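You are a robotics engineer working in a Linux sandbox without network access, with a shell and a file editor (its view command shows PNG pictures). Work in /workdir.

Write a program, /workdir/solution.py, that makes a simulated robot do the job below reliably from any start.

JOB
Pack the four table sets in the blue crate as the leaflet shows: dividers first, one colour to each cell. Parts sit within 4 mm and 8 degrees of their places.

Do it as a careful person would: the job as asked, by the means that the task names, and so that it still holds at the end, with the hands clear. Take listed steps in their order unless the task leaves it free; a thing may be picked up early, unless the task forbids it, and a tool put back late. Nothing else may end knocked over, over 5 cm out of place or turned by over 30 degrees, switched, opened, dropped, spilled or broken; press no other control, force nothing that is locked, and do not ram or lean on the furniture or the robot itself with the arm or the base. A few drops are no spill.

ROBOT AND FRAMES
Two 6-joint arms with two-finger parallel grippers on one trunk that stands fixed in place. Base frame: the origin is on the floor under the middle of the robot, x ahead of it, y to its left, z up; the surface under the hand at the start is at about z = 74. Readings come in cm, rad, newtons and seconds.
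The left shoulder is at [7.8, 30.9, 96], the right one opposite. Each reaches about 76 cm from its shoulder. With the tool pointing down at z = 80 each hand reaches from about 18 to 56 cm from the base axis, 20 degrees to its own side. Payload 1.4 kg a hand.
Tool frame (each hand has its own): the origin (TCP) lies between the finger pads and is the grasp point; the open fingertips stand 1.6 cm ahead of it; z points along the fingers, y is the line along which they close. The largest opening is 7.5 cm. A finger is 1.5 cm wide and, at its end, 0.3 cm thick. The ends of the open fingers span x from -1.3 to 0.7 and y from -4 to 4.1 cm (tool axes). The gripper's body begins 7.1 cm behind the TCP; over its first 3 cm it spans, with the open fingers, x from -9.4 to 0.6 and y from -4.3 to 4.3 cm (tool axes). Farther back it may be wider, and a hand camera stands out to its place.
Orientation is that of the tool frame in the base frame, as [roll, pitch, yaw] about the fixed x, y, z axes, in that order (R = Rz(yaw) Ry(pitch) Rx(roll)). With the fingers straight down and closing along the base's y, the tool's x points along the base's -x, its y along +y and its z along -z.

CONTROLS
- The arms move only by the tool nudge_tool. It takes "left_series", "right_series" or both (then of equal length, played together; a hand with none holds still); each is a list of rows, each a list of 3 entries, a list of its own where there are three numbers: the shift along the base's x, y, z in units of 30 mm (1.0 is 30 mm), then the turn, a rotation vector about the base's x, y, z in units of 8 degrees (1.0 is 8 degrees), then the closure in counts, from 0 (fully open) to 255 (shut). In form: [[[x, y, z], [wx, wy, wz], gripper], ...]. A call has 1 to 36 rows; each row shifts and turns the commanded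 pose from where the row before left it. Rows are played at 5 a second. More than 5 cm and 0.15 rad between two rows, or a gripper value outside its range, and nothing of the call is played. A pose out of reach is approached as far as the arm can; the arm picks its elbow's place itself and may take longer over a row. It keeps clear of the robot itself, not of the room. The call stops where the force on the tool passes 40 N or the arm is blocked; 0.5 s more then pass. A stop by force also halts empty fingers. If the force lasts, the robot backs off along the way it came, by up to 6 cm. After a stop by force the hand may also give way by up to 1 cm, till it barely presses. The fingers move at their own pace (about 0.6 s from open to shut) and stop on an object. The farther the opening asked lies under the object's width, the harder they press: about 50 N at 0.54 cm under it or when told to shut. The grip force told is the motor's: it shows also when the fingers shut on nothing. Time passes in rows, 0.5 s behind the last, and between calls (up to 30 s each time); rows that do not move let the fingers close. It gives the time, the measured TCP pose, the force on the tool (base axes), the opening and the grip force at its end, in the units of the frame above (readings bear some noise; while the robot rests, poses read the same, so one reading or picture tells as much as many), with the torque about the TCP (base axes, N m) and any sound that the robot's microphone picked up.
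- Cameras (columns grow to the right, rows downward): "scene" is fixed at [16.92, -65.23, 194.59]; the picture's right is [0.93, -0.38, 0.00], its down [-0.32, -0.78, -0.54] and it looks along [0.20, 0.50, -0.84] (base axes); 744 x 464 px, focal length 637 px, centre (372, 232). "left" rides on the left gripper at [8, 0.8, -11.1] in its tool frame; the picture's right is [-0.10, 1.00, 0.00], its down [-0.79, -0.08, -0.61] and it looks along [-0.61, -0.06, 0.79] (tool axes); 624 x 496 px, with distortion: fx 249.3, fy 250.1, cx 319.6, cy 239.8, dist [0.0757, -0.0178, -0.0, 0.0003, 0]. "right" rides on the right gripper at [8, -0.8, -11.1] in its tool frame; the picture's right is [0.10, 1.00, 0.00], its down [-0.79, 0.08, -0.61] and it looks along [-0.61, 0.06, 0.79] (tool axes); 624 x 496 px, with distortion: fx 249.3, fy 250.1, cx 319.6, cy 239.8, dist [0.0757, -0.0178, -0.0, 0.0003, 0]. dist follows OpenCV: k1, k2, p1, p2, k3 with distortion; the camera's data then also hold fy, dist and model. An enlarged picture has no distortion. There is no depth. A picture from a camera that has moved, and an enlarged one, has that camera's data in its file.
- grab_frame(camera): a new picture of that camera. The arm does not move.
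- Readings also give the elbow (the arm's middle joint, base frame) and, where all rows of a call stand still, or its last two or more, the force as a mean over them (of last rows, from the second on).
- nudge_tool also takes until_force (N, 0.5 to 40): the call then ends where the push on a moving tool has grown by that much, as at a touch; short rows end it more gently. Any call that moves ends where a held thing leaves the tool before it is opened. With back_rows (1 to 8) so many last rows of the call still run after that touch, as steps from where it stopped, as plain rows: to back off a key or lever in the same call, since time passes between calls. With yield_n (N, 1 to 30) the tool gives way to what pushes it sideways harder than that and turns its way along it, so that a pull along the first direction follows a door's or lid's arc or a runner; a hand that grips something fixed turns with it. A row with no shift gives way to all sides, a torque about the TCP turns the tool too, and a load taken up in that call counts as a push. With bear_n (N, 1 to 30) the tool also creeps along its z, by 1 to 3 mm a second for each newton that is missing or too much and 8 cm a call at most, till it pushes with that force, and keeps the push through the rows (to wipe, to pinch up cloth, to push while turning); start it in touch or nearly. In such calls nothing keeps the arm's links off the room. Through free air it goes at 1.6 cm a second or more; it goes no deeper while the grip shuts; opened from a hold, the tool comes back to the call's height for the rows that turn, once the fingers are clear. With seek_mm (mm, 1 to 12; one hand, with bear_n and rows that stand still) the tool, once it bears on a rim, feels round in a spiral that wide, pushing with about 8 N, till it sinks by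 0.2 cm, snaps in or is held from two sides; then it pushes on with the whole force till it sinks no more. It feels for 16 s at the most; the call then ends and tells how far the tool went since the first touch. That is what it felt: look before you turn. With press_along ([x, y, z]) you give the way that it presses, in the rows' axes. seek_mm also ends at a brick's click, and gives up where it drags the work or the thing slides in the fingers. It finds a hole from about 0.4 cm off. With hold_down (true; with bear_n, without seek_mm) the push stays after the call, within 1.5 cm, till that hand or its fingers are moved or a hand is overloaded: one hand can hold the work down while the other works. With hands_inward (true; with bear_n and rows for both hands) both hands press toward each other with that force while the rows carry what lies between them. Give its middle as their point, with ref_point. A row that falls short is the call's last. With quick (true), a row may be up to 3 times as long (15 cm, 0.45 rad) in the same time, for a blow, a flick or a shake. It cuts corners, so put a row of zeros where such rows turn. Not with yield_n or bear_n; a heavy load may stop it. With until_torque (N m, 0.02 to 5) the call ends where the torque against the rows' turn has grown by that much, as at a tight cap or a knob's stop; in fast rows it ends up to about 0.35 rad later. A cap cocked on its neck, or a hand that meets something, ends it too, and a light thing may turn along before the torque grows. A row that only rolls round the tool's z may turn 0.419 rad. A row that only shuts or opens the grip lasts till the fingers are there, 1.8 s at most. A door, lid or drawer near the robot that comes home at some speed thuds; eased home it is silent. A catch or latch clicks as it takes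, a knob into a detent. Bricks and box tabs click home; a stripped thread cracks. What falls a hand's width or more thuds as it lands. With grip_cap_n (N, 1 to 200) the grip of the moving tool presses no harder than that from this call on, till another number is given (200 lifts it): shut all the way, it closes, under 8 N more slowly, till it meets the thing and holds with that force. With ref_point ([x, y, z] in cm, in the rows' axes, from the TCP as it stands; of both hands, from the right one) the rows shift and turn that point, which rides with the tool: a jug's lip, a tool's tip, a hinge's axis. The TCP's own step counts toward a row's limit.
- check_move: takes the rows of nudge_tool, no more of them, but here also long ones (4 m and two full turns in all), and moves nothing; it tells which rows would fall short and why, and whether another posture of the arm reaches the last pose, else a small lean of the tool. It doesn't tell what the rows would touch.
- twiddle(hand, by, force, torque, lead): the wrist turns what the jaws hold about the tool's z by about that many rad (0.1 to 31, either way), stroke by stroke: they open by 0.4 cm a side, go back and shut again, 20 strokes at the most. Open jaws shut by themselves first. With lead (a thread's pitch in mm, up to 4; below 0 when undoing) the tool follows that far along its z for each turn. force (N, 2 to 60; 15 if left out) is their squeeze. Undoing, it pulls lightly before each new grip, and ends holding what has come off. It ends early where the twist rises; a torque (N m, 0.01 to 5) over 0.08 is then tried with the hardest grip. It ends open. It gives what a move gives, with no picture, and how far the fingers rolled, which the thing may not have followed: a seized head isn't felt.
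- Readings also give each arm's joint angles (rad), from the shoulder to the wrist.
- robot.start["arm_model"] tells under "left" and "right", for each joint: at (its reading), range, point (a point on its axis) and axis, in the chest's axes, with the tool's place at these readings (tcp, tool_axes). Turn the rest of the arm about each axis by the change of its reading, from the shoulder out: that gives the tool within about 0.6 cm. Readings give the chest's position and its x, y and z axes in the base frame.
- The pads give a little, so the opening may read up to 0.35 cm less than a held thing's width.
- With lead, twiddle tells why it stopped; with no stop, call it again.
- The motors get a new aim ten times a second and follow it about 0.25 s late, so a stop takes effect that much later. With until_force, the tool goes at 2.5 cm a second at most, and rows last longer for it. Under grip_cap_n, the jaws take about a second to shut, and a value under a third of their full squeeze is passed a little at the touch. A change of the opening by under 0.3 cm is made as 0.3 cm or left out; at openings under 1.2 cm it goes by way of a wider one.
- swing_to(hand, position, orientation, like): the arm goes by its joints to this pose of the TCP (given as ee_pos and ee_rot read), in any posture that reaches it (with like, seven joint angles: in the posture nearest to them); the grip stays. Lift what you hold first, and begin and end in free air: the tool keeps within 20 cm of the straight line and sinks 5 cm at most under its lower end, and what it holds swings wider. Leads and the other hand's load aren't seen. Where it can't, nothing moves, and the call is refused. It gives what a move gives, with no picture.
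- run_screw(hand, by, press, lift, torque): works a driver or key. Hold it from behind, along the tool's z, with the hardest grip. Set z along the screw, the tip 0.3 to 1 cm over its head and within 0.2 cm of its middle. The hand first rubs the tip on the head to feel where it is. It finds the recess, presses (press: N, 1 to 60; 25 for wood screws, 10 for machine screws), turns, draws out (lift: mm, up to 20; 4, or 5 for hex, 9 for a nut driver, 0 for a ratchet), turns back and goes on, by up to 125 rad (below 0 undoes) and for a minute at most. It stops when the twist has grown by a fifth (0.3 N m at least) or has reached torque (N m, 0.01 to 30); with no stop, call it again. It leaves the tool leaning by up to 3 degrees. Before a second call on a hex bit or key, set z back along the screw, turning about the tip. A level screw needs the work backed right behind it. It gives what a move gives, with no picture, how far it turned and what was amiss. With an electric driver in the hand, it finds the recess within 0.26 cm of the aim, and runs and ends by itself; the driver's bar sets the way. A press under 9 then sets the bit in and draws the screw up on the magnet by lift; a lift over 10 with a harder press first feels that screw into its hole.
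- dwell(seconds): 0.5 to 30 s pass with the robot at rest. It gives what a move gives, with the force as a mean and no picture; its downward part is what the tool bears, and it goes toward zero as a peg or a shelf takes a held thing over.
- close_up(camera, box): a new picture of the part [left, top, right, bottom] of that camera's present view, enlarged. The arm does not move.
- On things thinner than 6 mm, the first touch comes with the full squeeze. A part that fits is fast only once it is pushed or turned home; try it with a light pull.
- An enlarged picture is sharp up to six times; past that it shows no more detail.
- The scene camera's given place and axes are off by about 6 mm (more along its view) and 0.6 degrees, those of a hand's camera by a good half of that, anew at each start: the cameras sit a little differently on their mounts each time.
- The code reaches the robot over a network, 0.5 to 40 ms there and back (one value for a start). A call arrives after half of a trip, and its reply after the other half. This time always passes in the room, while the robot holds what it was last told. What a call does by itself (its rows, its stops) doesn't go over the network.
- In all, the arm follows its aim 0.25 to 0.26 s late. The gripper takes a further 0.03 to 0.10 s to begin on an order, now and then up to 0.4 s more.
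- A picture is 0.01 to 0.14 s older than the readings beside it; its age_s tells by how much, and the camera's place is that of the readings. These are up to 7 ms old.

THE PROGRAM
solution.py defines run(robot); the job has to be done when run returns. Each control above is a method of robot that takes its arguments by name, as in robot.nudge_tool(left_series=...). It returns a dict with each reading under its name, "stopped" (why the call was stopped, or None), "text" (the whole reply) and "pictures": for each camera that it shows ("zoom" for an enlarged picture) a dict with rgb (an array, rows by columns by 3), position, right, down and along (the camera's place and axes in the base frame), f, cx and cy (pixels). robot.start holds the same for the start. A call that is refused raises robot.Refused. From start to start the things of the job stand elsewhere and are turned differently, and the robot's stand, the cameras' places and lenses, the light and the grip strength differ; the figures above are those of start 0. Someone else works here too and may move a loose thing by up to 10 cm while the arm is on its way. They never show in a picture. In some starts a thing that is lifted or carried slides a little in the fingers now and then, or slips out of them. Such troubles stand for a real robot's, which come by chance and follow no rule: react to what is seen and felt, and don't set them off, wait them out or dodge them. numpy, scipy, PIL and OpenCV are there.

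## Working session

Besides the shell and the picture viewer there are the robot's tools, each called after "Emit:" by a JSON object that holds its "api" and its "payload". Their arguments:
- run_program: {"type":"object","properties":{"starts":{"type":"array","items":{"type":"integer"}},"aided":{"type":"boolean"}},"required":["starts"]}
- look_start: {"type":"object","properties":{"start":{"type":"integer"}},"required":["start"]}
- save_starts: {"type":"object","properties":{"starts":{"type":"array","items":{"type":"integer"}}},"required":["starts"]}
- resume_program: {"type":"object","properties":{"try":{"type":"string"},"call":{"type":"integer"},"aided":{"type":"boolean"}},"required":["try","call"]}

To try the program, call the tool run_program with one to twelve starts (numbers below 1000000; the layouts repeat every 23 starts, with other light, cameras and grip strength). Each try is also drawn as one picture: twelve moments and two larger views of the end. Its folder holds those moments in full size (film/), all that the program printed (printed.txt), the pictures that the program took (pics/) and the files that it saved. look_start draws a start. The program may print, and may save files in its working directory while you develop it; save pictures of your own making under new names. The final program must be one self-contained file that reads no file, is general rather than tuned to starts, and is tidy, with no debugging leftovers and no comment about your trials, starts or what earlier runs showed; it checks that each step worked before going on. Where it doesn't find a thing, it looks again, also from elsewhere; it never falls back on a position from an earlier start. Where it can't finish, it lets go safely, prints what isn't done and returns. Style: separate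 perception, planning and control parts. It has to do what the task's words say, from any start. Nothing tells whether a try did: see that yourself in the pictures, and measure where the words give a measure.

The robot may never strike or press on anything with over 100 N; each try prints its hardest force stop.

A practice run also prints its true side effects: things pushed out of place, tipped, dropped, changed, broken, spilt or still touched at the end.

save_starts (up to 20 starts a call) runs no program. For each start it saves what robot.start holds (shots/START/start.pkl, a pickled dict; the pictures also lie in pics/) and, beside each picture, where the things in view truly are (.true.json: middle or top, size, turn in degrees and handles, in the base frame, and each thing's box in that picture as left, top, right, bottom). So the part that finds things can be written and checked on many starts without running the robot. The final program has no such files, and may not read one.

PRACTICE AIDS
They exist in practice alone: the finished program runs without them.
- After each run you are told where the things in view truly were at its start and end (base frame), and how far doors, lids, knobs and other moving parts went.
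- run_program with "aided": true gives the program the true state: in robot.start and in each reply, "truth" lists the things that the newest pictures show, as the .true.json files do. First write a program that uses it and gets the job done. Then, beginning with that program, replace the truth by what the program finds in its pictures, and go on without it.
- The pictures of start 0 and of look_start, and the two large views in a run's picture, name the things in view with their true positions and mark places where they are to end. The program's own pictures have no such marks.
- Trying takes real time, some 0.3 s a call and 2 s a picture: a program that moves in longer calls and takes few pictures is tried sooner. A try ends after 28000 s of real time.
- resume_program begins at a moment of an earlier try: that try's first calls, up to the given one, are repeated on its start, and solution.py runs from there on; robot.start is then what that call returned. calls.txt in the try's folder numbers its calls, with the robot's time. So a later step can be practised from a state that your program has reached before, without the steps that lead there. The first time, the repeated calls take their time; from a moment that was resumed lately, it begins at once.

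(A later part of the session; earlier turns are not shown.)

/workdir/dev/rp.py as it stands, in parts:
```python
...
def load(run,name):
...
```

```bash
cd /workdir; cat dev/lg.sh; sh dev/lg.sh 029_start208 192 228 170
```

```text
awk -v a=$2 -v b=$3 '$1>=a&&$1<=b' /workdir/runs/$1/log.txt | sed -E 's/ +/ /g; s/\[ /[/g; s/ \]/]/g; s/\.([] ])/\1/g; s/ dq \[[^]]*\]//; s/look True/L/; s/true-est/te/' | cut -d' ' -f2,4- | grep -v -E "move . \[-?0(\.[0-2][0-9]?)? -?0(\.[0-2][0-9]?)? -?0(\.[01][0-9]?)?\]" | cut -c1-${4:-190}
192 move r [-0.07 -3.1 3.92] miss [0.6 0.9 0.9] F [-1 1 -3] 7.47
192 PICK gdis0 left cost 0.5 [51.39 33.63 74.4] off 0.5 tilt 33 lean 33 elbow 2.44
193 move l [-2.29 0.79 -2.85] miss [1.3 0.6 0.5] F [0 2 4] 1.92
194 L l:84/86,67/67 | d [-0.2 0.3 0 0 0.1 0] 
195 move l [1.78 -0.38 -3.16] miss [-10 1.1 -4.8] F [-9 0 8] 1.92
196 L l:104/108,56/56 | d [1 -3.7 5.5 -12.3 -0.4 -0] 
197 move l [2.28 0.06 1.68] miss [-19.4 0.3 -14.3] F [-5 0 6] 1.96
198 move l [1.99 -0.03 1.48] miss [-19.8 0.1 -14.8] F [-5 -1 5] 1.96
199 move l [1.98 -0.03 1.47] miss [-19.7 0.7 -14.7] F [-5 0 4] 1.96
200 move l [1.97 -0.06 1.46] miss [-19.7 0.6 -14.7] F [-6 -1 4] 1.96
201 move l [1.97 -0.06 1.46] miss [-19.6 -0 -14.6] F [-4 0 5] 1.96
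202 move l [1.96 0.07 1.49] miss [-19.4 0.6 -14.8] F [-4 0 4] 1.96
203 move l [1.93 -0.09 1.42] miss [-19.2 0.7 -14.3] F [-5 -1 5] 1.96
204 move l [1.93 -0.1 1.42] miss [-19.2 1.2 -14.2] F [-3 -1 4] 1.96
205 move l [-0.3 -0.01 -0.6] miss [1.4 -0.6 3.3] F [-5 0 5] 1.92
206 move l [-0.18 -0 -0.36] miss [1.8 0.8 3.1] F [-6 0 8] 1.94
206 SETBACK the left hand has met something
208 move l [-3.35 0.04 5.55] miss [0.6 1 -0.3] F [5 -1 -2] 1.92
208 PICK gdis0 left cost 0.4 [51.82 33.7 74.95] off -0.5 tilt 33 lean -35 elbow 1.61
209 move l [6.33 6.73 -2.67] miss [0.1 0.9 1.8] F [-6 -6 2] 1.92
210 L l:83/92,53/53 | d [-0.3 0.9 -3.7 10.1 0.1 0] 
211 move l [1.97 -2.06 -3.32] miss [-2.8 12.4 5.1] F [-7 1 7] 1.96
211 SETBACK the left hand has met something
213 move l [-0.82 3.42 5.46] miss [0.2 2.1 3.5] F [-1 -2 -3] 1.92
213 PICK gdis0 left cost 0.1 [52.11 33.73 74.57] off 0.5 tilt 38 lean 33 elbow 1.66
214 move l [2.44 -18.28 -2.64] miss [2.1 -0.7 2.4] F [8 -3 -2] 1.92
215 L l:55/59,72/72 | d [-1.1 -1.2 -0.9 -0 -0.1 0] 
216 move l [-0.06 1.68 -3.28] miss [3 -7.1 1.2] F [0 -3 5] 1.92
216 SETBACK the left hand has met something
218 move l [0.08 -3.47 5.5] miss [1 0.1 2.1] F [0 2 -5] 1.92
218 PICK gdis0 left cost 0.5 [52.29 33.49 74.48] off 0.5 tilt 33 lean 34 elbow 1.53
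219 move l [-2.5 2.52 -2.95] miss [-1.4 2.4 -1.6] F [0 0 3] 1.92
220 L l:49/50,64/66 | d [0 0.2 -0.1 0.1 -0.1 -0] 
221 move l [0.71 2.02 -2.99] miss [3.2 -12.9 5.1] F [-1 -6 6] 1.94
221 SETBACK the left hand has met something
223 move l [-0.81 -3.39 5.47] miss [1.9 0.1 2.9] F [0 1 -4] 1.92
223 PICK gdis0 left cost 1.0 [52.25 33.56 74.47] off 0.5 tilt 38 lean 35 elbow 2.40
224 move l [-5.26 10.78 -3.17] miss [0.9 0.2 2.2] F [-4 -2 3] 1.92
225 L l:90/98,72/72 | d [0.1 0.2 -0.1 0.1 0.2 0] 
226 move l [1.93 0.26 -3.14] miss [-14.3 -3.2 -4.9] F [-13 -1 12] 1.99
226 SETBACK the left hand has met something
228 TEXT stopped in row 8 (left hand): the held thing left the tool; the commanded pose is now the measured one ['stopped in row 8 (left hand): the held thing left the to
228 SETBACK the left arm was stopped: stopped in row 8 (left hand): the held thing left the tool; the commanded pose is now the measured one
```

```bash
cd /workdir; sed -n 1,131p src/b_shapes.py; sed -n 190,224p src/b_shapes.py
```

```text
# ------------------------------------------------------------------------------------------------------
# Shapes. The origin of a thing is the middle of its foot, with z up.
# ------------------------------------------------------------------------------------------------------

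BEAD_RADIUS = 0.15

# How an edge looks: the border of a colour, a step into shade, the rim of a glazed face, or a bead.
BORDER, SHADE, GLAZE, BEAD = range(4)
# Points on visible edges, each with the outward normal of the plane through the edge and the eye, and with its look.
Outline = namedtuple('Outline', 'points normals looks')


def joined(outlines):
    return Outline(*(np.concatenate(column) for column in zip(*outlines)))


def part_of(outline, kept):
    return Outline(*(column[kept] for column in outline))


def box(x, y, z):
    return np.array(list(itertools.product(x, y, z)), float)


def circle(count):
    angles = np.arange(count) * 2 * math.pi / count
    return np.stack([np.cos(angles), np.sin(angles), np.zeros(count)], axis=1)


def turned(profile):
    return np.concatenate([radius * circle(28) + z * Z for radius, z in profile])


def behind(points, triangles, slack):
    """Which points lie more than slack behind a triangle, as seen from the origin."""
    first, second, third = triangles.transpose(1, 0, 2)
    duals = np.stack([np.cross(second, third), np.cross(third, first), np.cross(first, second)])
    volumes = (duals[0] * first).sum(axis=1)
    weights = (duals / np.where(abs(volumes) < 1e-9, np.inf, volumes)[:, None]) @ points.T
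    distances = np.linalg.norm(points, axis=1)
    return ((weights > 0).all(axis=0) & (weights.sum(axis=0) * (distances - slack) > distances)).any(axis=0)


class Solid:
    """A convex body."""

    def __init__(self, points):
        hull = ConvexHull(points)
        self.corners = points[hull.vertices]
        self.low, self.high = points.min(axis=0), points.max(axis=0)
        self.planes = np.unique(hull.equations.round(5), axis=0)
        self.triangles = points[hull.simplices]
        normals = hull.equations[:, :3]
        self.creases = [(points[np.delete(hull.simplices[face], k)], normals[[face, other]])
                        for (face, k), other in np.ndenumerate(hull.neighbors)
                        if face < other and normals[face] @ normals[other] < 0.9999]

    def crease_points(self, spacing):
        """Points along the edges, with the edge's direction and the normals of its two faces."""
        for (start, end), faces in self.creases:
            count = math.ceil(np.linalg.norm(end - start) / spacing)
            for i in range(count):
                yield start + (end - start) * (i + 0.5) / count, unit(end - start), faces

    def distance(self, points, limit):
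        """The distance to the nearest point, up to a limit; negative if a point is inside."""
        near = points[((points > self.low - limit) & (points < self.high + limit)).all(axis=1)]
        return (near @ self.planes[:, :3].T + self.planes[:, 3]).max(axis=1).min(initial=limit)


class Shape:
    """A union of convex bodies. Faces that are seen more obliquely than by the angle gloss only mirror the room.

    The cloud of points covers the edges, or the faces of a bulky shape. A ridged one shows its upright edges."""

    def __init__(self, pieces, look=BORDER, bulky=False, gloss=0.0, ridged=False):
        self.solids, self.look, self.gloss = [Solid(piece) for piece in pieces], look, gloss
        self.corners = np.concatenate([solid.corners for solid in self.solids])
        self.triangles = np.concatenate([solid.triangles for solid in self.solids])
        creases = [entry for solid in self.solids for entry in solid.crease_points(0.45)]
        self.edge_points, self.edge_directions, self.edge_faces = (np.array(column) for column in zip(*creases))
        square = abs(self.edge_faces.prod(axis=1)).sum(axis=1) < 0.01
        self.ridges = ridged & square & (abs(self.edge_directions[:, 2]) > 0.999)
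        points = np.concatenate([self.corners, self.surface_points(400) if bulky else self.edge_points])
        self.cloud = points[np.unique((points / 0.3).round(), axis=0, return_index=True)[1]]
        self.middle = (self.corners.min(axis=0) + self.corners.max(axis=0)) / 2
        self.radius = np.linalg.norm(self.corners - self.middle, axis=1).max()

    def outline(self, eye):
        rays = self.edge_points - eye
        facing = np.einsum('nfi,ni->nf', self.edge_faces, unit(rays))
        rim = (facing.min(axis=1) < -self.gloss) & (facing.max(axis=1) > -self.gloss)
        rim |= self.ridges & (facing.max(axis=1) < -0.3)
        rim &= abs((unit(rays) * self.edge_directions).sum(axis=1)) < 0.97
        normals = unit(np.cross(self.edge_directions[rim], rays[rim]))
        normals *= np.sign((normals * self.edge_faces[rim].sum(axis=1)).sum(axis=1))[:, None]
        free = ~behind(rays[rim] + 0.05 * normals, self.triangles - eye, -1e3) | (facing[rim].max(axis=1) < 0)
        return Outline(self.edge_points[rim][free], normals[free], np.full(free.sum(), self.look))

    def surface_points(self, count):
        """Points spread evenly over the surface."""
        random = np.random.default_rng(0)
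        sides = self.triangles[:, 1:] - self.triangles[:, :1]
        areas = np.cumsum(np.linalg.norm(np.cross(sides[:, 0], sides[:, 1]), axis=1))
        chosen = self.triangles[np.searchsorted(areas, (np.arange(count) + 0.5) / count * areas[-1])]
        return np.einsum('nk,nki->ni', random.dirichlet([2, 2, 2], count), chosen)


class Vessel(Shape):
    """A dish, bowl or cup: a turned wall, given as (radius, height) pairs, under a beaded rim."""

    def __init__(self, wall, rim):
        self.wall = np.array(wall, float)
        self.rim_radius, self.rim_z = rim
        profile = wall[:-1] + [(self.rim_radius + BEAD_RADIUS, self.rim_z + BEAD_RADIUS / 2)]
        super().__init__([turned(profile)])
        self.silhouette = Shape([turned(wall), turned(rim + BEAD_RADIUS * circle(8)[:, :2])], GLAZE).outline

    def rim_points(self, count):
        return self.rim_radius * circle(count) + self.rim_z * Z

    def outline(self, eye):
        """The bead's middle line. From below, the wall hides its far side."""
        points, side = self.rim_points(72), np.sign(eye[2] - self.rim_z)
        normals = side * unit(np.cross(points - eye, np.cross(Z, points)))
        free = np.full(72, True) if side > 0 else ~behind(points - eye, self.triangles - eye, 1.0)
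        return Outline(points[free], normals[free], np.full(free.sum(), BEAD))



# The line round each part that shows as an edge from nearly every side.
SPOON_SIDE = np.array([(0, 0.55, 0), (0, 0.55, 7.0), (0, 0.8, 8.0), (0, 1.65, 9.0), (0, 1.9, 10.2), (0, 1.65, 11.4),
                       (0, 0.65, 12.5)])
BRIMS = {'spoon': loop(np.vstack([SPOON_SIDE, SPOON_SIDE[::-1] * (1, -1, 1)]), 36),
         'divider': loop(box((-12.7, 12.7), (0,), (0, 4.2))[[0, 1, 3, 2]], 44),
         **{kind: SHAPES[kind].rim_points(28) for kind in ('dish', 'bowl', 'cup')}}

# A finger's sections from its tip back: z, the x of its slanted side, and the y of its inner and outer face.
FINGER_SECTIONS = ((1.51, -0.58, 0.03, 0.26), (0.0, -1.91, 0.03, 0.54), (-1.2, -2.97, 0.1, 0.77),
                   (-2.65, -4.3, 0.19, 1.38), (-4.35, -6.8, 0.27, 2.09), (-5.1, -9.4, 0.3, 2.4),
                   (-6.1, -9.4, 0.3, 2.45))
FINGER_FRONT, FULL_GAP = 0.49, 7.5


def finger_shape(sign, sections, margin=0.0):
    """The finger on one side of the tool's y, with the jaws shut."""
    slices = [box((back - margin, FINGER_FRONT + margin), (sign * (inner - margin), sign * (outer + margin)),
                  (z + margin,)) for z, back, inner, outer in sections]
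    return Shape([np.concatenate(pair) for pair in zip(slices, slices[1:])])


FINGERS = {sign: finger_shape(sign, FINGER_SECTIONS) for sign in (-1, 1)}
FINGER_COVERS = {sign: finger_shape(sign, FINGER_SECTIONS, 0.15) for sign in (-1, 1)}
PALM = Shape([box((-9.6, 0.8), (-4.5, 4.5), (-8.8, -6.1)), box((-7.4, -1.4), (-3, 3), (-19.5, -8.8))], bulky=True)
HAND_CAMERA = {hand: Shape([box((7.2, 10.6), (0.9 * side - 1.4, 0.9 * side + 1.4), (-13.9, -10.5)),
                            box((-1.4, 7.2), (-0.5 * side, 1.3 * side), (-14.5, -11.7))])
               for hand, side in SIDE.items()}
ARM_LINKS = [Shape([np.concatenate(parts)], bulky=True) for parts in (
    [box((-4.5, 4.5), (-5, 5), (-4, UPPER_ARM + 4.5))],
    [box((-4, 5), (-4.5, 4.5), (-4, 9.5)), box((28,), (-3.5, 3.5), (2.5, 9.5))],
    [box((-3,), (-3.5, 3.5), (-3, 5)), box((4, 11), (-3.5, 3.5), (-3.5, 10))])]
SHELF = (-8.0, 18.0), (-44.5, 44.5), (81.0, 88.0)
TRUNK = Shape([box(*SHELF), np.concatenate([3.3 * circle(8) + (-4, 0, z) for z in (88, 145)]),
               box((-8, 3), (-10, 10), (143, 153))])
```

```bash
cd /workdir; grep -E "move r" runs/029_start200/log.txt | awk '$1>180' | sed -E 's/ +/ /g' | cut -c1-170; echo; sh dev/lg.sh 029_start190 600 642 170
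```

```text
 185 291.4 move r [-8.62 -0.42 -6.69] miss [ 1.1 -0.2 -0. ] dq [ 0 -2 3 -9 1 -3] F [ 6 -1 1] 7.49
 228 361.8 move r [ 4.94 20.72 5.38] miss [-2.6 -0.2 -1.9] dq [ -1 9 -5 14 -14 10] F [-13 -6 -6] 7.49
 234 378.8 move r [ 6.65 -11.2 -3.35] miss [-0.1 -0.2 0.1] dq [ -1 12 -20 21 -3 4] F [12 4 3] 7.49
 251 409.0 move r [ 2.87 -6.9 2.66] miss [-0.6 2. 3.1] dq [ 5 5 -21 16 4 8] F [ 3 2 -1] 7.49
 263 435.4 move r [ 6.28 5.81 -1.5 ] miss [ 1.7 0.5 -11.6] dq [ 12 12 13 -23 45 39] F [10 2 2] 7.49
 286 475.7 move r [ 2.66 -4.85 -3.45] miss [ 0.8 1. -16.1] dq [ 7 41 -31 28 24 11] F [-13 0 -2] 7.49
 331 560.5 move r [-8.49 14.31 7.57] miss [ 0.1 -0.1 -12.1] dq [ 11 -9 55 -48 39 41] F [ 0 -1 -5] 7.49
 358 608.9 move r [ 4.21 -22.17 -5.8 ] miss [ 1.2 1.3 -9.9] dq [ 4 36 -30 19 8 15] F [9 1 1] 7.49
 365 626.5 move r [ 1. 7.65 24.64] miss [ -2. -1.5 -18. ] dq [ 17 -47 127 -71 65 28] F [ 1 0 -2] 7.49
 375 649.9 move r [ 2.46 4.71 -11.39] miss [ 4.6 -3.5 -17.6] dq [ 8 -6 59 -54 66 29] F [-4 -1 1] 7.49
 390 673.8 move r [-31.54 -10.32 -2.8 ] miss [ -1. 1.7 -28.8] dq [ -8 83 99 -130 -66 -4] F [ 5 -2 -1] 7.49
 418 724.2 move r [26.66 -4.17 16.2 ] miss [ -3.6 -0.5 -26.2] dq [ 19 -36 126 -55 68 33] F [-9 0 -7] 7.49
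 432 758.0 move r [ -2.57 24.13 -10.89] miss [ 1.1 0.1 -22.7] dq [ 19 -3 79 -69 68 44] F [-12 -8 -4] 7.49
 435 764.2 move r [-0.12 -0.06 2.24] miss [ 2. -0.4 -24.4] dq [ 14 2 76 -68 56 43] F [-6 -3 -2] 7.49

601 move l [-22.36 44.72 9.09] miss [1.1 -0.1 -0.7] F [2 6 0] 7.5
601 PICK gspo15 right cost 0.3 [49.48 -36.59 74.41] off 0.3 tilt 33 lean -3 elbow 1.35
602 L s:0/0,61/72 | d [-0.4 0.2 0 0.2 0 0.3] 
603 move r [16.76 -12.73 -14.08] miss [10.3 3.3 -12.5] F [-13 -2 -2] 4.0
604 L r:0/0,65/76 | d [0.4 0.2 -0.1 -1 0.4 -0.6] 
605 move r [-1.32 -0.42 -4.87] miss [7.5 -0.1 -10.9] F [0 0 3] 4.0
607 L r:0/0,71/81 s:0/0,31/41 | d [0.1 -1 -0.1 1.9 0.2 -0.3] 
608 move r [-0.91 -0.43 0.22] miss [3.1 1.1 -6.7] F [-11 -1 0] 4.0
609 move r [-0.49 -0.14 0.12] miss [2.5 0.5 -6] F [-13 -2 0] 4.0
610 move r [-0.42 -0.06 0.11] miss [3.6 0.8 -5.4] F [-11 -1 0] 4.0
611 move r [-0.5 -0.08 0.16] miss [3.4 -0.6 -6] F [-12 -2 0] 4.0
612 move r [-0.51 0.05 0.15] miss [16.7 0.8 -9.1] F [-16 -1 1] 4.0
613 move r [-1.76 -0.02 0.63] miss [25.4 -0.4 -8.9] F [-20 0 3] 4.06
614 TEXT None ['right hand out of reach, approached as far as the arm can: row 1 (row 1: joint 4 at its end (1 is at the shoulder); short by 0.9 cm and 0.017 rad)']
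614 SETBACK the right arm was stopped: out of reach
617 move r [-0.28 -0.12 5.88] miss [63.9 -5.6 -38.4] F [9 0 -2] 4.01
618 move l [6.67 -19.94 5.21] miss [1.1 -0.7 -1] F [-1 0 -4] 7.5
618 PICK wspo17 right cost 0.0 [32.62 -36.37 74.43] off 0.3 tilt 6 lean -3 elbow 2.14
619 look False s:0/0,6/58 | d [-0 0 0 0 -0 -0] 
620 move r [-24.32 1.98 8.36] miss [1.9 0.6 1.7] F [7 -1 1] 4.0
621 look False r:0/0,2/79 | d [-0 0 -0 -0 0 0] 
624 look False s:0/0,14/63 l:61/61,0/0 r:0/0,32/70 | d [14 -7.3 0.7 1.7 1.7 6.7] 
624 SETBACK the white spoon is not where it was
626 move l [-15.36 29.79 0.1] miss [0.8 -0.3 1.4] F [1 -1 -4] 7.5
627 move r [1.09 -2.43 2.56] miss [-0.4 0.9 0.9] F [5 -2 2] 7.5
628 look None r:0/0
629 move r [-7.65 -4.45 7.78] miss [0.3 1.6 -0.7] F [2 1 -3] 7.5
630 look None r:0/0
631 move r [6.26 3 -1.06] miss [-1.3 1.3 0.9] F [-5 3 -4] 7.5
632 look None r:24/24
633 look None s:19/19
633 FOUND 18 MISSING {('spoon', 'white'): 1}
634 move r [3.74 -2.93 -3.79] miss [-0.6 0.1 1.7] F [0 1 3] 7.5
635 look None r:0/0
636 move r [-2.7 2.96 5.54] miss [0.2 1.7 -0.2] F [2 -5 2] 7.5
637 look None r:0/0
638 move r [8.41 -3.01 2.44] miss [-1.6 1.7 -0.2] F [-6 3 -5] 7.5
639 look None r:0/0
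640 look None s:0/0
640 FOUND 19 wspo20 [64 -78.9 74.4] MISSING {}
641 move l [15.19 -29.81 -0.57] miss [0.1 0.3 0.8] F [0 2 3] 7.5
641 PICK gspo16 right cost 0.0 [38.91 -38.56 74.41] off 0.3 tilt 6 lean -3 elbow 1.81
642 L s:0/0,54/75 | d [-0.2 0.2 -0 0.9 0.6 0.4] 
```

View /workdir/runs/029_start200/film.png

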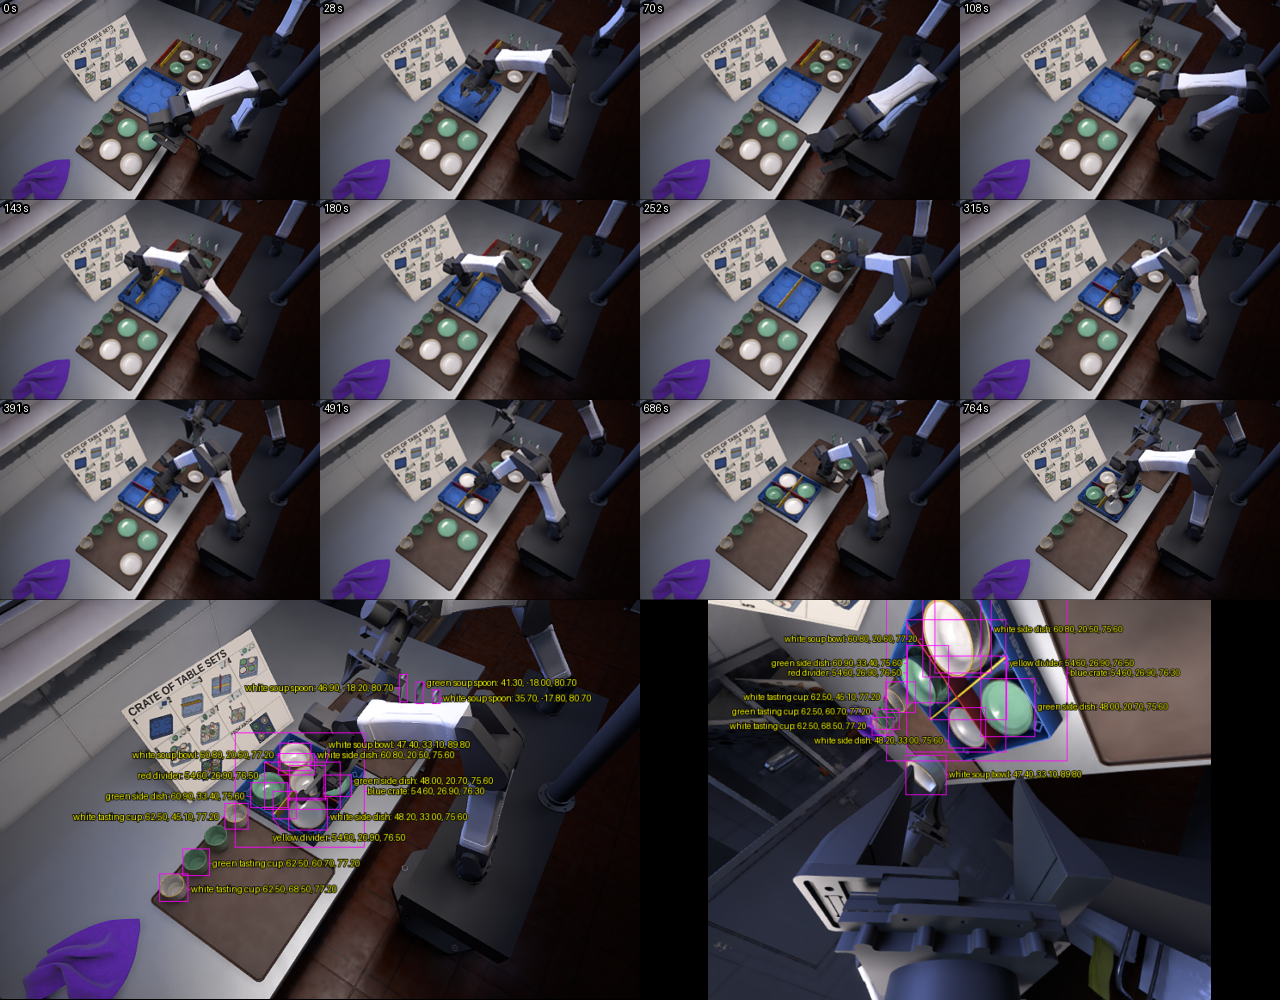

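```bash
cd /workdir; grep -E "move r" runs/029_start190/log.txt | awk '$1>100 && $1<605' | sed -E 's/ +/ /g; s/\[ /[/g' | awk '{n=split($0,a,/[][]/); split(a[2],v," "); if (v[1]^2+v[2]^2+v[3]^2>50) print $1, a[4]}' | tr '\n' ';'; echo; python3 - <<'EOF'
import cv2,numpy as np
ims=[cv2.resize(cv2.imread(f'/workdir/runs/029_start190/ov{n}.jpg'),(624,496)) for n in (621,628,630,632,637,639)]
cv2.imwrite('/tmp/m.png',np.vstack([np.hstack(ims[:3]),np.hstack(ims[3:])]))
EOF
sed -n '/^class World/,$p' src/d_world.py
```

```text
127 0.2 -0.1 -1.1;140 4.6 0.7 -2.7;148 3.3 0.1 -2.9;198 4.4 -0.5 -1.6;221 2.4 -1.2 2.3;226 4.7 -2.2 3.3;249 3.8 -0.9 1.1;254 3.5 -0.1 1.9;285 2. -0.3 0. ;330 3.3 -1. 1.6;340 -0.2 -1.4 -0.6;355 0.7 -2. 0.5;380 2.8 0.6 0.6;390 0.8 0.7 0. ;489 2.4 1.3 9.1;502 6.7 2.3 -17.3;510 5.2 1. -17.6;557 7.2 2.4 -15.1;603 10.3 3.3 -12.5;
class World:
    """What is known of the robot and of the things on the table."""
    GOOD, SURE, SURPRISE = 0.55, 0.82, 30

    def __init__(self, start):
        self.tracker, self.things, self.crate = Tracker(), [], Thing('crate', 'blue')
        self.mishaps = []
        self.hands = {name: Hand(name) for name in HANDS}
        for hand in self.hands.values():
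            self.tracker.restart(hand.parent, spread_of(10.0, (0.005, 0.008, 0.001)))
            self.tracker.restart(hand, np.diag(Hand.DEVIATIONS.ravel() ** 2))
            self.tracker.pin(hand, 0.2)
        self.read(start)
        self.cameras = {}
        for name, picture in start['pictures'].items():
            pose, hand = shift(*picture['position']), self.hands.get(name)
            axes = np.column_stack([picture[axis] for axis in ('right', 'down', 'along')])
            pose[:3, :3] = Rotation.from_matrix(axes).as_matrix()
            self.cameras[name] = Frame(inverse(tool_at(name, hand.reading)) @ pose if hand else pose, hand)
            self.tracker.restart(self.cameras[name], spread_of((0.35, 0.35, 0.6), 0.007) if hand
                                 else spread_of((0.7, 0.7, 1.3), 0.012))
        self.trays = Frame(), Frame()
        for carrier in (*self.trays, self.crate):
            self.tracker.restart(carrier, spread_of(0, 0))
        self.jaws = {name: Thing('jaws', 'dark', OpenJaws()) for name in HANDS}
        for name, jaws in self.jaws.items():
            jaws.parent = self.hands[name]
            self.tracker.restart(jaws, spread_of(0.04, 0.005))
        self.blank = self.tracker.save()

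    def forget(self):
        """Forgets all that pictures have told."""
        self.things = []
        self.tracker.restore(self.blank)

    def read(self, reply, commands=None):
        """Takes in the readings of a reply; the joints' commands tell on which side of their play they lie."""
        for name, hand in self.hands.items():
            pose = shift(*reply[f'{name}_ee_pos'])
            pose[:3, :3] = Rotation.from_euler('xyz', reply[f'{name}_ee_rot']).as_matrix()
            reading = np.delete(np.array(reply[f'{name}_joint angles'], float), 2)
            weights = np.repeat([1 / 0.01, 1 / 0.001], 3)
            rows = np.vstack([tool_jacobian(name, reading) * weights[:, None], np.eye(6) / 0.001])
            misfit = np.append(twist_between(tool_at(name, reading), pose) * weights, np.zeros(6))
            reading += np.linalg.lstsq(rows, misfit, rcond=None)[0]
            if commands:
                self.tracker.drift(hand, np.linalg.norm(reading - hand.reading))
                hand.play = np.clip((commands[hand] - reading) / (0.002, 0.01, 0.01, 0.008, 0.008, 0.008), -1, 1)
            hand.reading = reading
            hand.gap, hand.grip_force = reply[f'{name}_finger_gap'], reply[f'{name}_finger_force']
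            hand.assume(hand.errors)

    def put(self, thing, pose, spread, parent=None):
        """Believes a thing to be at a pose in the room from now on, and to move with a parent."""
        thing.parent, thing.local = parent, pose if parent is None else inverse(parent.pose) @ pose
        self.tracker.restart(thing, spread)
        if thing not in self.things:
            self.things.append(thing)

    def carrier_at(self, point):
        """What a thing that rests at a point moves with: the crate, or the tray on that side of it."""
        x, y, _ = apply(inverse(self.crate.pose), point)
        return self.crate if max(abs(x), abs(y)) < Crate.HALF else self.trays[int(y > 0)]

    def drag(self, carrier, point, vector, doubt):
        """Believes a tray or the crate to have been dragged at a point, by a vector give or take some doubt."""
        carrier.local = moved(carrier.local, vector)
        self.tracker.loosen(carrier, spread_of((doubt, doubt, 0), (0, 0, doubt / 20),
                                               inverse(carrier.local) @ shift(*point)))

    def unsettle(self):
        """Trusts what is known a little less, as is fitting after a surprise."""
        for hand in self.hands.values():
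            self.tracker.loosen(hand, np.diag((Hand.DEVIATIONS.ravel() / 8) ** 2))
        for carrier, side in zip((*self.trays, self.crate), (-1, 1, 0)):
            self.drag(carrier, self.crate.middle + 32 * side * Y, 0 * Z, 0.3)

    def shake(self, point):
        """Doubts where the parts stand that are near a point at which something has fallen."""
        for thing in self.things:
            if thing.round and not thing.holder and np.linalg.norm((thing.middle - point)[:2]) < 13:
                self.tracker.loosen(thing, resting_spread(thing.pose, 0.3, 0))

    def of_kind(self, kind, colour=None):
        return [thing for thing in self.things if thing.kind == kind and colour in (None, thing.colour)]

    def missing(self, wanted):
        """What is not known of the wanted numbers for each kind and colour."""
        return wanted - Counter((thing.kind, thing.colour) for thing in self.things)

    def load_of(self, hand):
        return next((thing for thing in self.things if thing.parent is hand), None)

    def other(self, hand):
        return next(other for other in self.hands.values() if other is not hand)

    def view(self, camera, picture):
        """A picture that was taken just now."""
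        bodies = [body for hand in self.hands.values() for body in hand.bodies(hand.reading, hand.gap, FINGER_COVERS)
                  if body[1] is not HAND_CAMERA.get(camera)]
        pose = self.cameras[camera].pose
        return View(camera, picture, pose, triangles_from(pose, bodies + [(np.eye(4), TRUNK)]))

    def blockers(self, view, thing, pose):
        """The triangles that may hide a thing at a pose, both in a camera's axes."""
        middle, bodies = apply(pose, thing.shape.middle), []
        for other in self.things:
            centre = apply(inverse(view.pose) @ other.pose, other.shape.middle)
            nearest = middle * np.clip(centre @ middle / (middle @ middle), 0, 1)
            if other is not thing and np.linalg.norm(centre - nearest) < other.shape.radius + thing.shape.radius:
                bodies.append((other.pose, other.shape))
        return np.concatenate([view.robot, triangles_from(view.pose, bodies)])

    def see_jaws(self, view):
        """Corrects a hand camera's mount by the open fingers in its picture."""
        jaws = self.jaws[view.camera]
        expected, spread, _ = self.tracker.relation(self.cameras[view.camera], jaws)
        sighting = fit_outline(view, jaws, expected, spread, np.zeros((0, 3, 3)))
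        if sighting and sighting.quality > self.GOOD:
            self.tracker.absorb(self.cameras[view.camera], jaws, sighting)
            view.pose = self.cameras[view.camera].pose

    def fit(self, view, thing, expected, spread):
        """Fits a thing near a pose in the camera's axes. None if too little of it shows."""
        if not view.contains(apply(expected, thing.shape.cloud[::10])).any():
            return None
        blockers = self.blockers(view, thing, expected)
        sighting, starts = fit_outline(view, thing, expected, spread, blockers), []
        if sighting is None:
            return None
        if is_wide(spread) and (sighting.quality < self.SURE or thing is self.crate):
            search = ColourSearch(view, thing, expected[2, 3], view.mask_of(view.robot))
            starts += list(search.near(expected, spread)[:10 if thing is self.crate else 1])
        if thing.kind == 'spoon' and thing.holder and spread[2, 2] > 0.05:
            # Along its handle, a spoon that has slid down looks much the same.
            starts += [expected @ shift(z=-slide) for slide in (0.6, 1.2, 1.8)]
        others = [fit_outline(view, thing, expected, spread, blockers, start) for start in starts]
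        return max([sighting, *filter(None, others)],
                   key=lambda fit: (fit.quality - 0.4) * fit.count - 0.1 * fit.surprise)

    def take_in(self, view, thing):
        """Corrects all estimates by a thing in a picture, if it shows there about where it is expected."""
        view.pose = self.cameras[view.camera].pose
        expected, spread, _ = self.tracker.relation(self.cameras[view.camera], thing)
        sighting = self.fit(view, thing, expected, spread)
        needed = self.SURE if thing is self.crate and is_wide(spread / 3) else self.GOOD
        if sighting and sighting.quality > needed and sighting.surprise < self.SURPRISE:
            self.tracker.absorb(self.cameras[view.camera], thing, sighting)
            view.pose = self.cameras[view.camera].pose

    def agreement(self, views, thing):
        """How many points of a thing's outline lie on edges, and how many should show, as it is now believed to be."""
        matched = shown = 0
        for view in views:
            view.pose = self.cameras[view.camera].pose
            sighting = self.fit(view, thing, inverse(view.pose) @ thing.pose, 3 * Tracker.MODEL_ERROR)
            if sighting:
                matched += sighting.count * sighting.quality * ramp(sighting.surprise, 40, 10)
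                shown += sighting.count
        return matched, shown

    def observe(self, views, thing):
        """Updates by a thing in pictures of one moment. It may have moved a little, if that fits better.

        True if it was found, False if not, None if no picture shows its place."""
        if thing.holder:
            slack = held_spread(thing, thing.local)
            creep = slack / 100
        elif not thing.upright:
            slack, creep = loose_spread(thing.shape, 0.4), loose_spread(thing.shape, 0.04)
        else:
            spin, wobble = SPIN_DOUBT[thing.kind], TIP_DOUBT[thing.kind]
            rise, tip = (0.4, 0.08) if thing.in_crate else (0.05, wobble)
            slack = resting_spread(thing.pose, 0.5, spin, rise, tip)
            creep = resting_spread(thing.pose, 0.05, spin / 10, 0, wobble / 3)
        before, best = self.tracker.save(), (-math.inf,)
        for share, first in itertools.product((0, 1), range(len(views))):
            self.tracker.restore(before)
            self.tracker.loosen(thing, slack if share else creep)
            for view in views[first:] + views[:first]:
                self.take_in(view, thing)
            matched, shown = self.agreement(views, thing)
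            score = matched - 0.4 * shown - share * (0.05 * shown + 5)
            if score > best[0]:
                best = score, self.tracker.save(), matched > self.GOOD * shown if shown else None
            if matched >= 0.85 * shown:
                break
        self.tracker.restore(best[1])
        return best[2]

    def candidates(self, view, thing):
        """Poses in the room at which a picture may show a thing standing, apart from the other known things."""
        known = [(other.pose, other.shape) for other in self.things if other not in (thing, self.crate)]
        hidden = view.mask_of(np.concatenate([view.robot, triangles_from(view.pose, known)]))
        search = ColourSearch(view, thing, 1.15 * (view.pose[2, 3] - TRAY_Z - 4), hidden)
        spread = resting_spread(np.eye(4), 0.5, SPIN_DOUBT[thing.kind], 0.1, 0.02)
        for pose in search.standing(view.pose, TRAY_Z, STANDING_YAWS[thing.kind]):
            sighting = fit_outline(view, thing, pose, spread, self.blockers(view, thing, pose))
            if sighting and sighting.quality > self.GOOD:
                yield stood_at(TRAY_Z, view.pose @ sighting.pose, view.pose[:3, 3])

    def support(self, views, thing, pose, freedom, spread):
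        """How well several pictures agree that a thing is near a pose, and the pose that they agree on.

        That one may differ from the given pose by freedom, and what each picture shows by spread."""
        information, pull, votes = np.linalg.inv(freedom), np.zeros(6), []
        for view in views:
            sighting = self.fit(view, thing, inverse(view.pose) @ pose, spread)
            if sighting is None:
                continue
            shown = sighting.count / len(thing.shape.outline(inverse(sighting.pose)[:3, 3]).points)
            filled = colour_fill(view, thing, sighting.pose, self.blockers(view, thing, sighting.pose))
            votes.append(shown * max(-0.3, min(sighting.quality - 0.015 * sighting.surprise, filled + 0.2) - 0.5))
            if votes[-1] > 0:
                weight = np.linalg.solve(np.eye(6) + sighting.information @ spread, sighting.information)
                information += weight
                pull += weight @ twist_between(pose, view.pose @ sighting.pose)
        return sum(votes) - 0.7 * max(votes + [0]), pose @ from_twist(np.linalg.solve(information, pull))

    def standing_finds(self, views, kind, colour):
        thing = Thing(kind, colour)
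        for pose in apart(np.array([pose for view in views for pose in self.candidates(view, thing)]), 0.7, 20):
            support, pose = self.support(views, thing, pose, resting_spread(pose, 1.0, SPIN_DOUBT[kind]),
                                         resting_spread(pose, 0.35, SPIN_DOUBT[kind], 0.25, 0.025))
            yield Find(support, kind, colour, pose, False)

    def fallen_finds(self, views, kind, colour, centre):
        thing = Thing(kind, colour)
        for pose in LooseSearch(views, thing, self.things, centre).candidates(ATTITUDES[kind]):
            for size in (0.3, 0.15, 0.15):
                spread = loose_spread(thing.shape, size)
                support, pose = self.support(views, thing, pose, 9 * spread, spread)
            yield Find(support - 0.15, kind, colour, pose, True)

    def discover(self, views, wanted, centre=None):
        """Adds missing parts that several pictures show standing on a tray, or else lying anyhow near a centre."""
        finds = []
        for kind, colour in self.missing(wanted):
            finds += self.standing_finds(views, kind, colour)
            if centre is not None:
                finds += self.fallen_finds(views, kind, colour, centre)
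        for support, kind, colour, pose, fallen in sorted(finds, key=lambda find: -find.support):
            thing, clash = Thing(kind, colour), mistakable if fallen else overlap
            if (support > 0.2 and self.missing(wanted)[kind, colour]
                    and not any(clash(thing, pose, other) for other in self.things)):
                spread = (loose_spread(thing.shape, 0.25) if fallen
                          else resting_spread(pose, 0.4, SPIN_DOUBT[kind], 0.05, TIP_DOUBT[kind]))
                self.put(thing, pose, spread, self.carrier_at(pose[:3, 3]))
                thing.conviction = 2.0 if fallen and not thing.round else math.inf

    def reconsider(self, view, thing):
        """Weighs whether a part that has fallen is really the other way round, if a picture can tell."""
        pose = inverse(view.pose) @ thing.pose
        across, along, _ = abs(unit(inverse(pose)[:3, 3] - thing.shape.middle))
        if thing.conviction > 40 or (across > 0.5 if thing.kind == 'spoon' else along < 0.5):
            return
        reversal, spread = REVERSALS[thing.kind], loose_spread(thing.shape, 0.1)
        sightings = [self.fit(view, thing, option, spread) for option in (pose, pose @ reversal)]
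        if all(sightings):
            misses, reversed_misses = ((1 - sighting.quality) * sighting.count + sighting.surprise / 4
                                       for sighting in sightings)
            thing.conviction += reversed_misses - misses
        if thing.conviction < 0:
            thing.conviction = 2 - thing.conviction
            self.tracker.turn(thing, reversal)

    def crate_candidates(self, view):
        """Poses in the room at which a picture may show the crate, turned as little as can be from how it stood."""
        search = ColourSearch(view, self.crate, view.pose[2, 3] - TABLE_Z, view.mask_of(view.robot))
        return [max((view.pose @ pose @ turn('z', quarter * 90 * DEG) for quarter in range(4)),
                    key=lambda turned: turned[:3, 0] @ self.crate.pose[:3, 0])
                for pose in search.standing(view.pose, TABLE_Z, STANDING_YAWS['crate'])]

    def discover_crate(self, view):
        """Finds the crate in a picture that shows most of it. True if that worked."""
        tip = 0.1 if view.camera in HANDS else 0.02
        for pose in self.crate_candidates(view):
            sighting = self.fit(view, self.crate, inverse(view.pose) @ pose, spread_of(2.5, (tip, tip, 0.07)))
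            if sighting and sighting.quality > self.SURE and sighting.count > 125:
                pose = stood_at(TABLE_Z, view.pose @ sighting.pose, view.pose[:3, 3])
                self.put(self.crate, pose, resting_spread(pose, 5.0, 0.1, 0.05))
                self.tracker.absorb(self.cameras[view.camera], self.crate, sighting)
                return self.observe([view], self.crate)
        return False


STANDING_YAWS = {'crate': (-45 * DEG, 45 * DEG), 'divider': (65 * DEG, 115 * DEG), 'spoon': (-10 * DEG, 10 * DEG),
                 'dish': (0, 0), 'bowl': (0, 0), 'cup': (0, 0)}
# How a part that has fallen tends to lie, and the turns after which it looks nearly the same.
ATTITUDES = {'divider': [turn('x', 90 * DEG)], 'spoon': [turn('y', 86 * DEG), turn('y', -90 * DEG)],
             **{kind: [turn('x', angle * DEG) for angle in (0, 15, side)]
                for kind, side in (('dish', 30), ('bowl', 50), ('cup', 86))}}
REVERSALS = {'divider': shift(z=4.2) @ turn('x', math.pi), 'spoon': turn('z', math.pi)}
SPIN_DOUBT = {'crate': 0.03, 'divider': 0.03, 'spoon': 0.1, 'dish': 0.002, 'bowl': 0.002, 'cup': 0.002}
TIP_DOUBT = {'crate': 0.001, 'divider': 0.03, 'spoon': 0.05, 'dish': 0.003, 'bowl': 0.003, 'cup': 0.003}
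# How a part that is let go settles off its aim: sideways, about the vertical, in height and in tilt.
SETTLING = {'divider': (0.04, 0.003, 0.02, 0.002), 'spoon': (0.06, 0.08, 0.02, 0.03), 'dish': (0.2, 0, 0.02, 0.002),
            'bowl': (0.2, 0, 0.03, 0.005), 'cup': (0.2, 0, 0.04, 0.015)}


def is_wide(spread):
    """Whether a pose is so doubtful that an outline may settle on the wrong edges."""
    return np.trace(spread[:3, :3]) > 0.6


def held_spread(thing, local):
    """How a thing may sit otherwise between the fingers. A flat one can only slide and turn along their pads."""
    side, twist = {'divider': (0.015, 0.002), 'spoon': (0.08, 0.03)}.get(thing.kind, (0.15, 0.08))
    return spread_of((0.4, side, 0.4), (twist, 0.08, min(twist, 0.04)), inverse(local) @ shift(z=0.7))


def triangles_from(camera, bodies):
    """The triangles of (pose, shape) pairs in a camera's axes."""
    return np.concatenate([np.zeros((0, 3, 3))]
                          + [apply(inverse(camera) @ pose, shape.triangles) for pose, shape in bodies])


def stood_at(height, pose, eye):
    """A seen pose, set upright and slid along its line of sight to a height."""
    ray = pose[:3, 3] - eye
    return shift(*eye + ray * (height - eye[2]) / ray[2]) @ turn('z', math.atan2(pose[1, 0], pose[0, 0]))


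def mistakable(thing, pose, other):
    """Whether a thing at a pose would have much of its brim where another part has its own."""
    if other.kind not in BRIMS:
        return False
    distances, _ = KDTree(apply(other.pose, BRIMS[other.kind])).query(apply(pose, BRIMS[thing.kind]))
    return np.median(distances) < 0.9


def overlap(thing, pose, other):
    """Whether a thing at a pose would stand where another one is."""
    def covers(shape, frame, point):
        return (abs(apply(inverse(frame), point)[:2]) < shape.corners[:, :2].max(axis=0) + 1.0).all()
    return covers(other.shape, other.pose, pose[:3, 3]) or covers(thing.shape, pose, other.pose[:3, 3])
```

View /tmp/m.png

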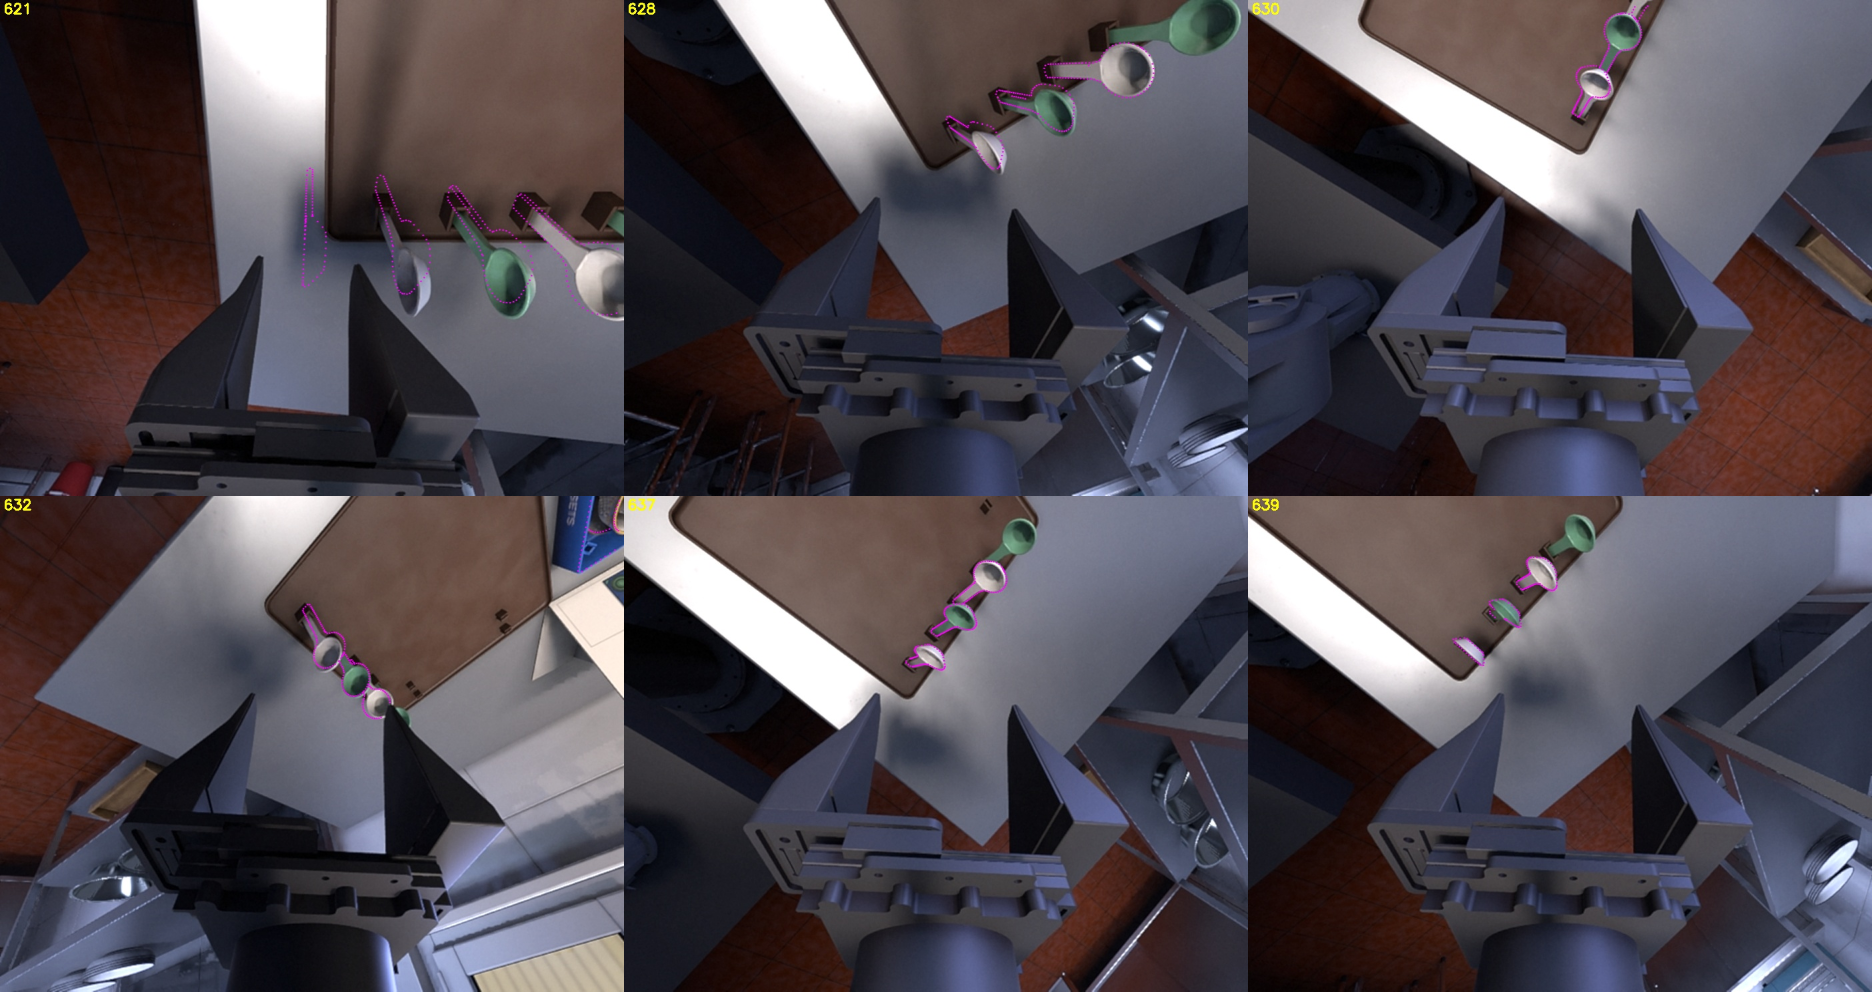

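```bash
cd /workdir; sed -n '612,620p' runs/029_start190/calls.txt | cut -c1-300; grep -c swing_to runs/029_*/calls.txt; grep -h -i refus runs/0*/calls.txt runs/0*/log.txt | cut -c1-300 | tail; grep TEXT runs/029_start190/log.txt | cut -c1-600 | tail -3; python3 - <<'EOF'
import pickle,numpy as np
np.set_printoptions(precision=3,suppress=True,linewidth=200)
for e in pickle.load(open('/workdir/runs/029_start190/events.pkl','rb'))[1]:
    if e[2]=='right' and 485<e[1]<622: print(e[1],'goal',e[4],'cmd',e[5],'got',e[6])
EOF
grep -n "JOINT_LOW" src/a_base.py
```

```text
612 1042.7 s nudge_tool
613 1044.2 s nudge_tool
614 1044.9 s nudge_tool
615 1046.5 s dwell
616 1047.2 s swing_to
617 1051.0 s nudge_tool
618 1055.1 s nudge_tool
619 1055.2 s close_up
620 1059.0 s nudge_tool
runs/029_start190/calls.txt:7
runs/029_start196/calls.txt:2
runs/029_start197/calls.txt:2
runs/029_start200/calls.txt:5
runs/029_start208/calls.txt:4
runs/029_start210/calls.txt:2
 681 1008.4 SETBACK nudge_tool was refused: row 1 steps farther than a row can; nothing moved
 194  321.9 TEXT stopped in row 7 (left hand): the held thing left the tool; the commanded pose is now the measured one ['stopped in row 7 (left hand): the held thing left the tool; the commanded pose is now the measured one']
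 497  844.8 TEXT stopped in row 8 (left hand): the held thing left the tool; the commanded pose is now the measured one ['stopped in row 8 (left hand): the held thing left the tool; the commanded pose is now the measured one']
 614 1044.9 TEXT None ['right hand out of reach, approached as far as the arm can: row 1 (row 1: joint 4 at its end (1 is at the shoulder); short by 0.9 cm and 0.017 rad)']
486 goal [ 0.958  0.811  1.266  1.009  1.784 -0.037] cmd [ 0.966  0.766  1.252  1.019  1.789 -0.024] got [ 0.956  0.805  1.257  1.011  1.787 -0.036]
489 goal [-0.212  0.721  1.045  1.096  0.508  1.318] cmd [-0.218  0.677  1.03   1.108  0.482  1.332] got [-0.207  0.752  0.951  1.171  0.511  1.297]
502 goal [-1.047 -0.25   1.95   0.95   1.571  0.   ] cmd [-1.054 -0.269  1.974  0.927  1.575 -0.011] got [-0.998 -0.26   2.03   0.869  1.627  0.056]
510 goal [ 0.438 -0.241  2.097  0.417  1.241  1.731] cmd [ 0.445 -0.235  2.118  0.395  1.222  1.747] got [ 0.433 -0.195  2.104  0.409  1.237  1.734]
534 goal [0.184 0.013 1.882 0.72  0.665 1.062] cmd [0.176 0.021 1.869 0.732 0.642 1.048] got [0.191 0.048 1.883 0.712 0.693 1.056]
557 goal [-0.434 -0.076  2.108  1.163  0.493  1.061] cmd [-0.443 -0.094  2.124  1.172  0.465  1.075] got [-0.409 -0.026  2.113  1.115  0.511  1.09 ]
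603 goal [-0.04   0.731  1.172  1.247  2.122  1.498] cmd [-0.032  0.742  1.16   1.237  2.128  1.51 ] got [-0.032  0.805  1.093  1.278  2.122  1.542]
605 goal [-0.039  0.773  1.349  1.029  2.132  1.506] cmd [-0.048  0.783  1.363  1.02   2.138  1.494] got [-0.037  0.85   1.258  1.082  2.136  1.543]
608 goal [-0.037  0.85   1.258  1.12   2.164  1.542] cmd [-0.04   0.837  1.266  1.133  2.17   1.538] got [-0.034  0.906  1.185  1.176  2.166  1.577]
609 goal [-0.034  0.906  1.185  1.197  2.175  1.576] cmd [-0.036  0.894  1.193  1.211  2.181  1.572] got [-0.032  0.963  1.108  1.258  2.176  1.613]
610 goal [-0.032  0.963  1.108  1.276  2.181  1.612] cmd [-0.034  0.951  1.116  1.291  2.187  1.608] got [-0.032  1.031  1.007  1.351  2.176  1.648]
611 goal [-0.032  1.031  1.007  1.373  2.182  1.647] cmd [-0.034  1.018  1.015  1.389  2.191  1.643] got [-0.032  1.107  0.896  1.453  2.184  1.686]
612 goal [-0.032  1.107  0.896  1.475  2.182  1.685] cmd [-0.034  1.093  0.903  1.43   2.155  1.681] got [-0.032  1.188  0.763  1.506  2.173  1.716]
613 goal [-0.032  1.188  0.763  1.585  2.178  1.714] cmd [-0.034  1.175  0.77   1.43   2.184  1.692] got [-0.032  1.285  0.583  1.6    2.175  1.716]
617 goal [-0.034  1.341  0.236  1.886  2.176  1.713] cmd [-0.043  1.288  0.36   1.43   2.182  1.7  ] got [-0.04   1.318  0.398  1.484  2.178  1.694]
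620 goal [-0.32   0.151  1.98   1.046  1.651  1.283] cmd [-0.33   0.124  1.995  1.036  1.632  1.271] got [-0.321  0.154  1.97   1.052  1.642  1.282]
104:JOINT_LOW = np.array([-2.48, -1.43, 0.36, -1.43, 0.14, -1.95])
152:    return min((q - JOINT_LOW).min(), (JOINT_HIGH - q).min())
```

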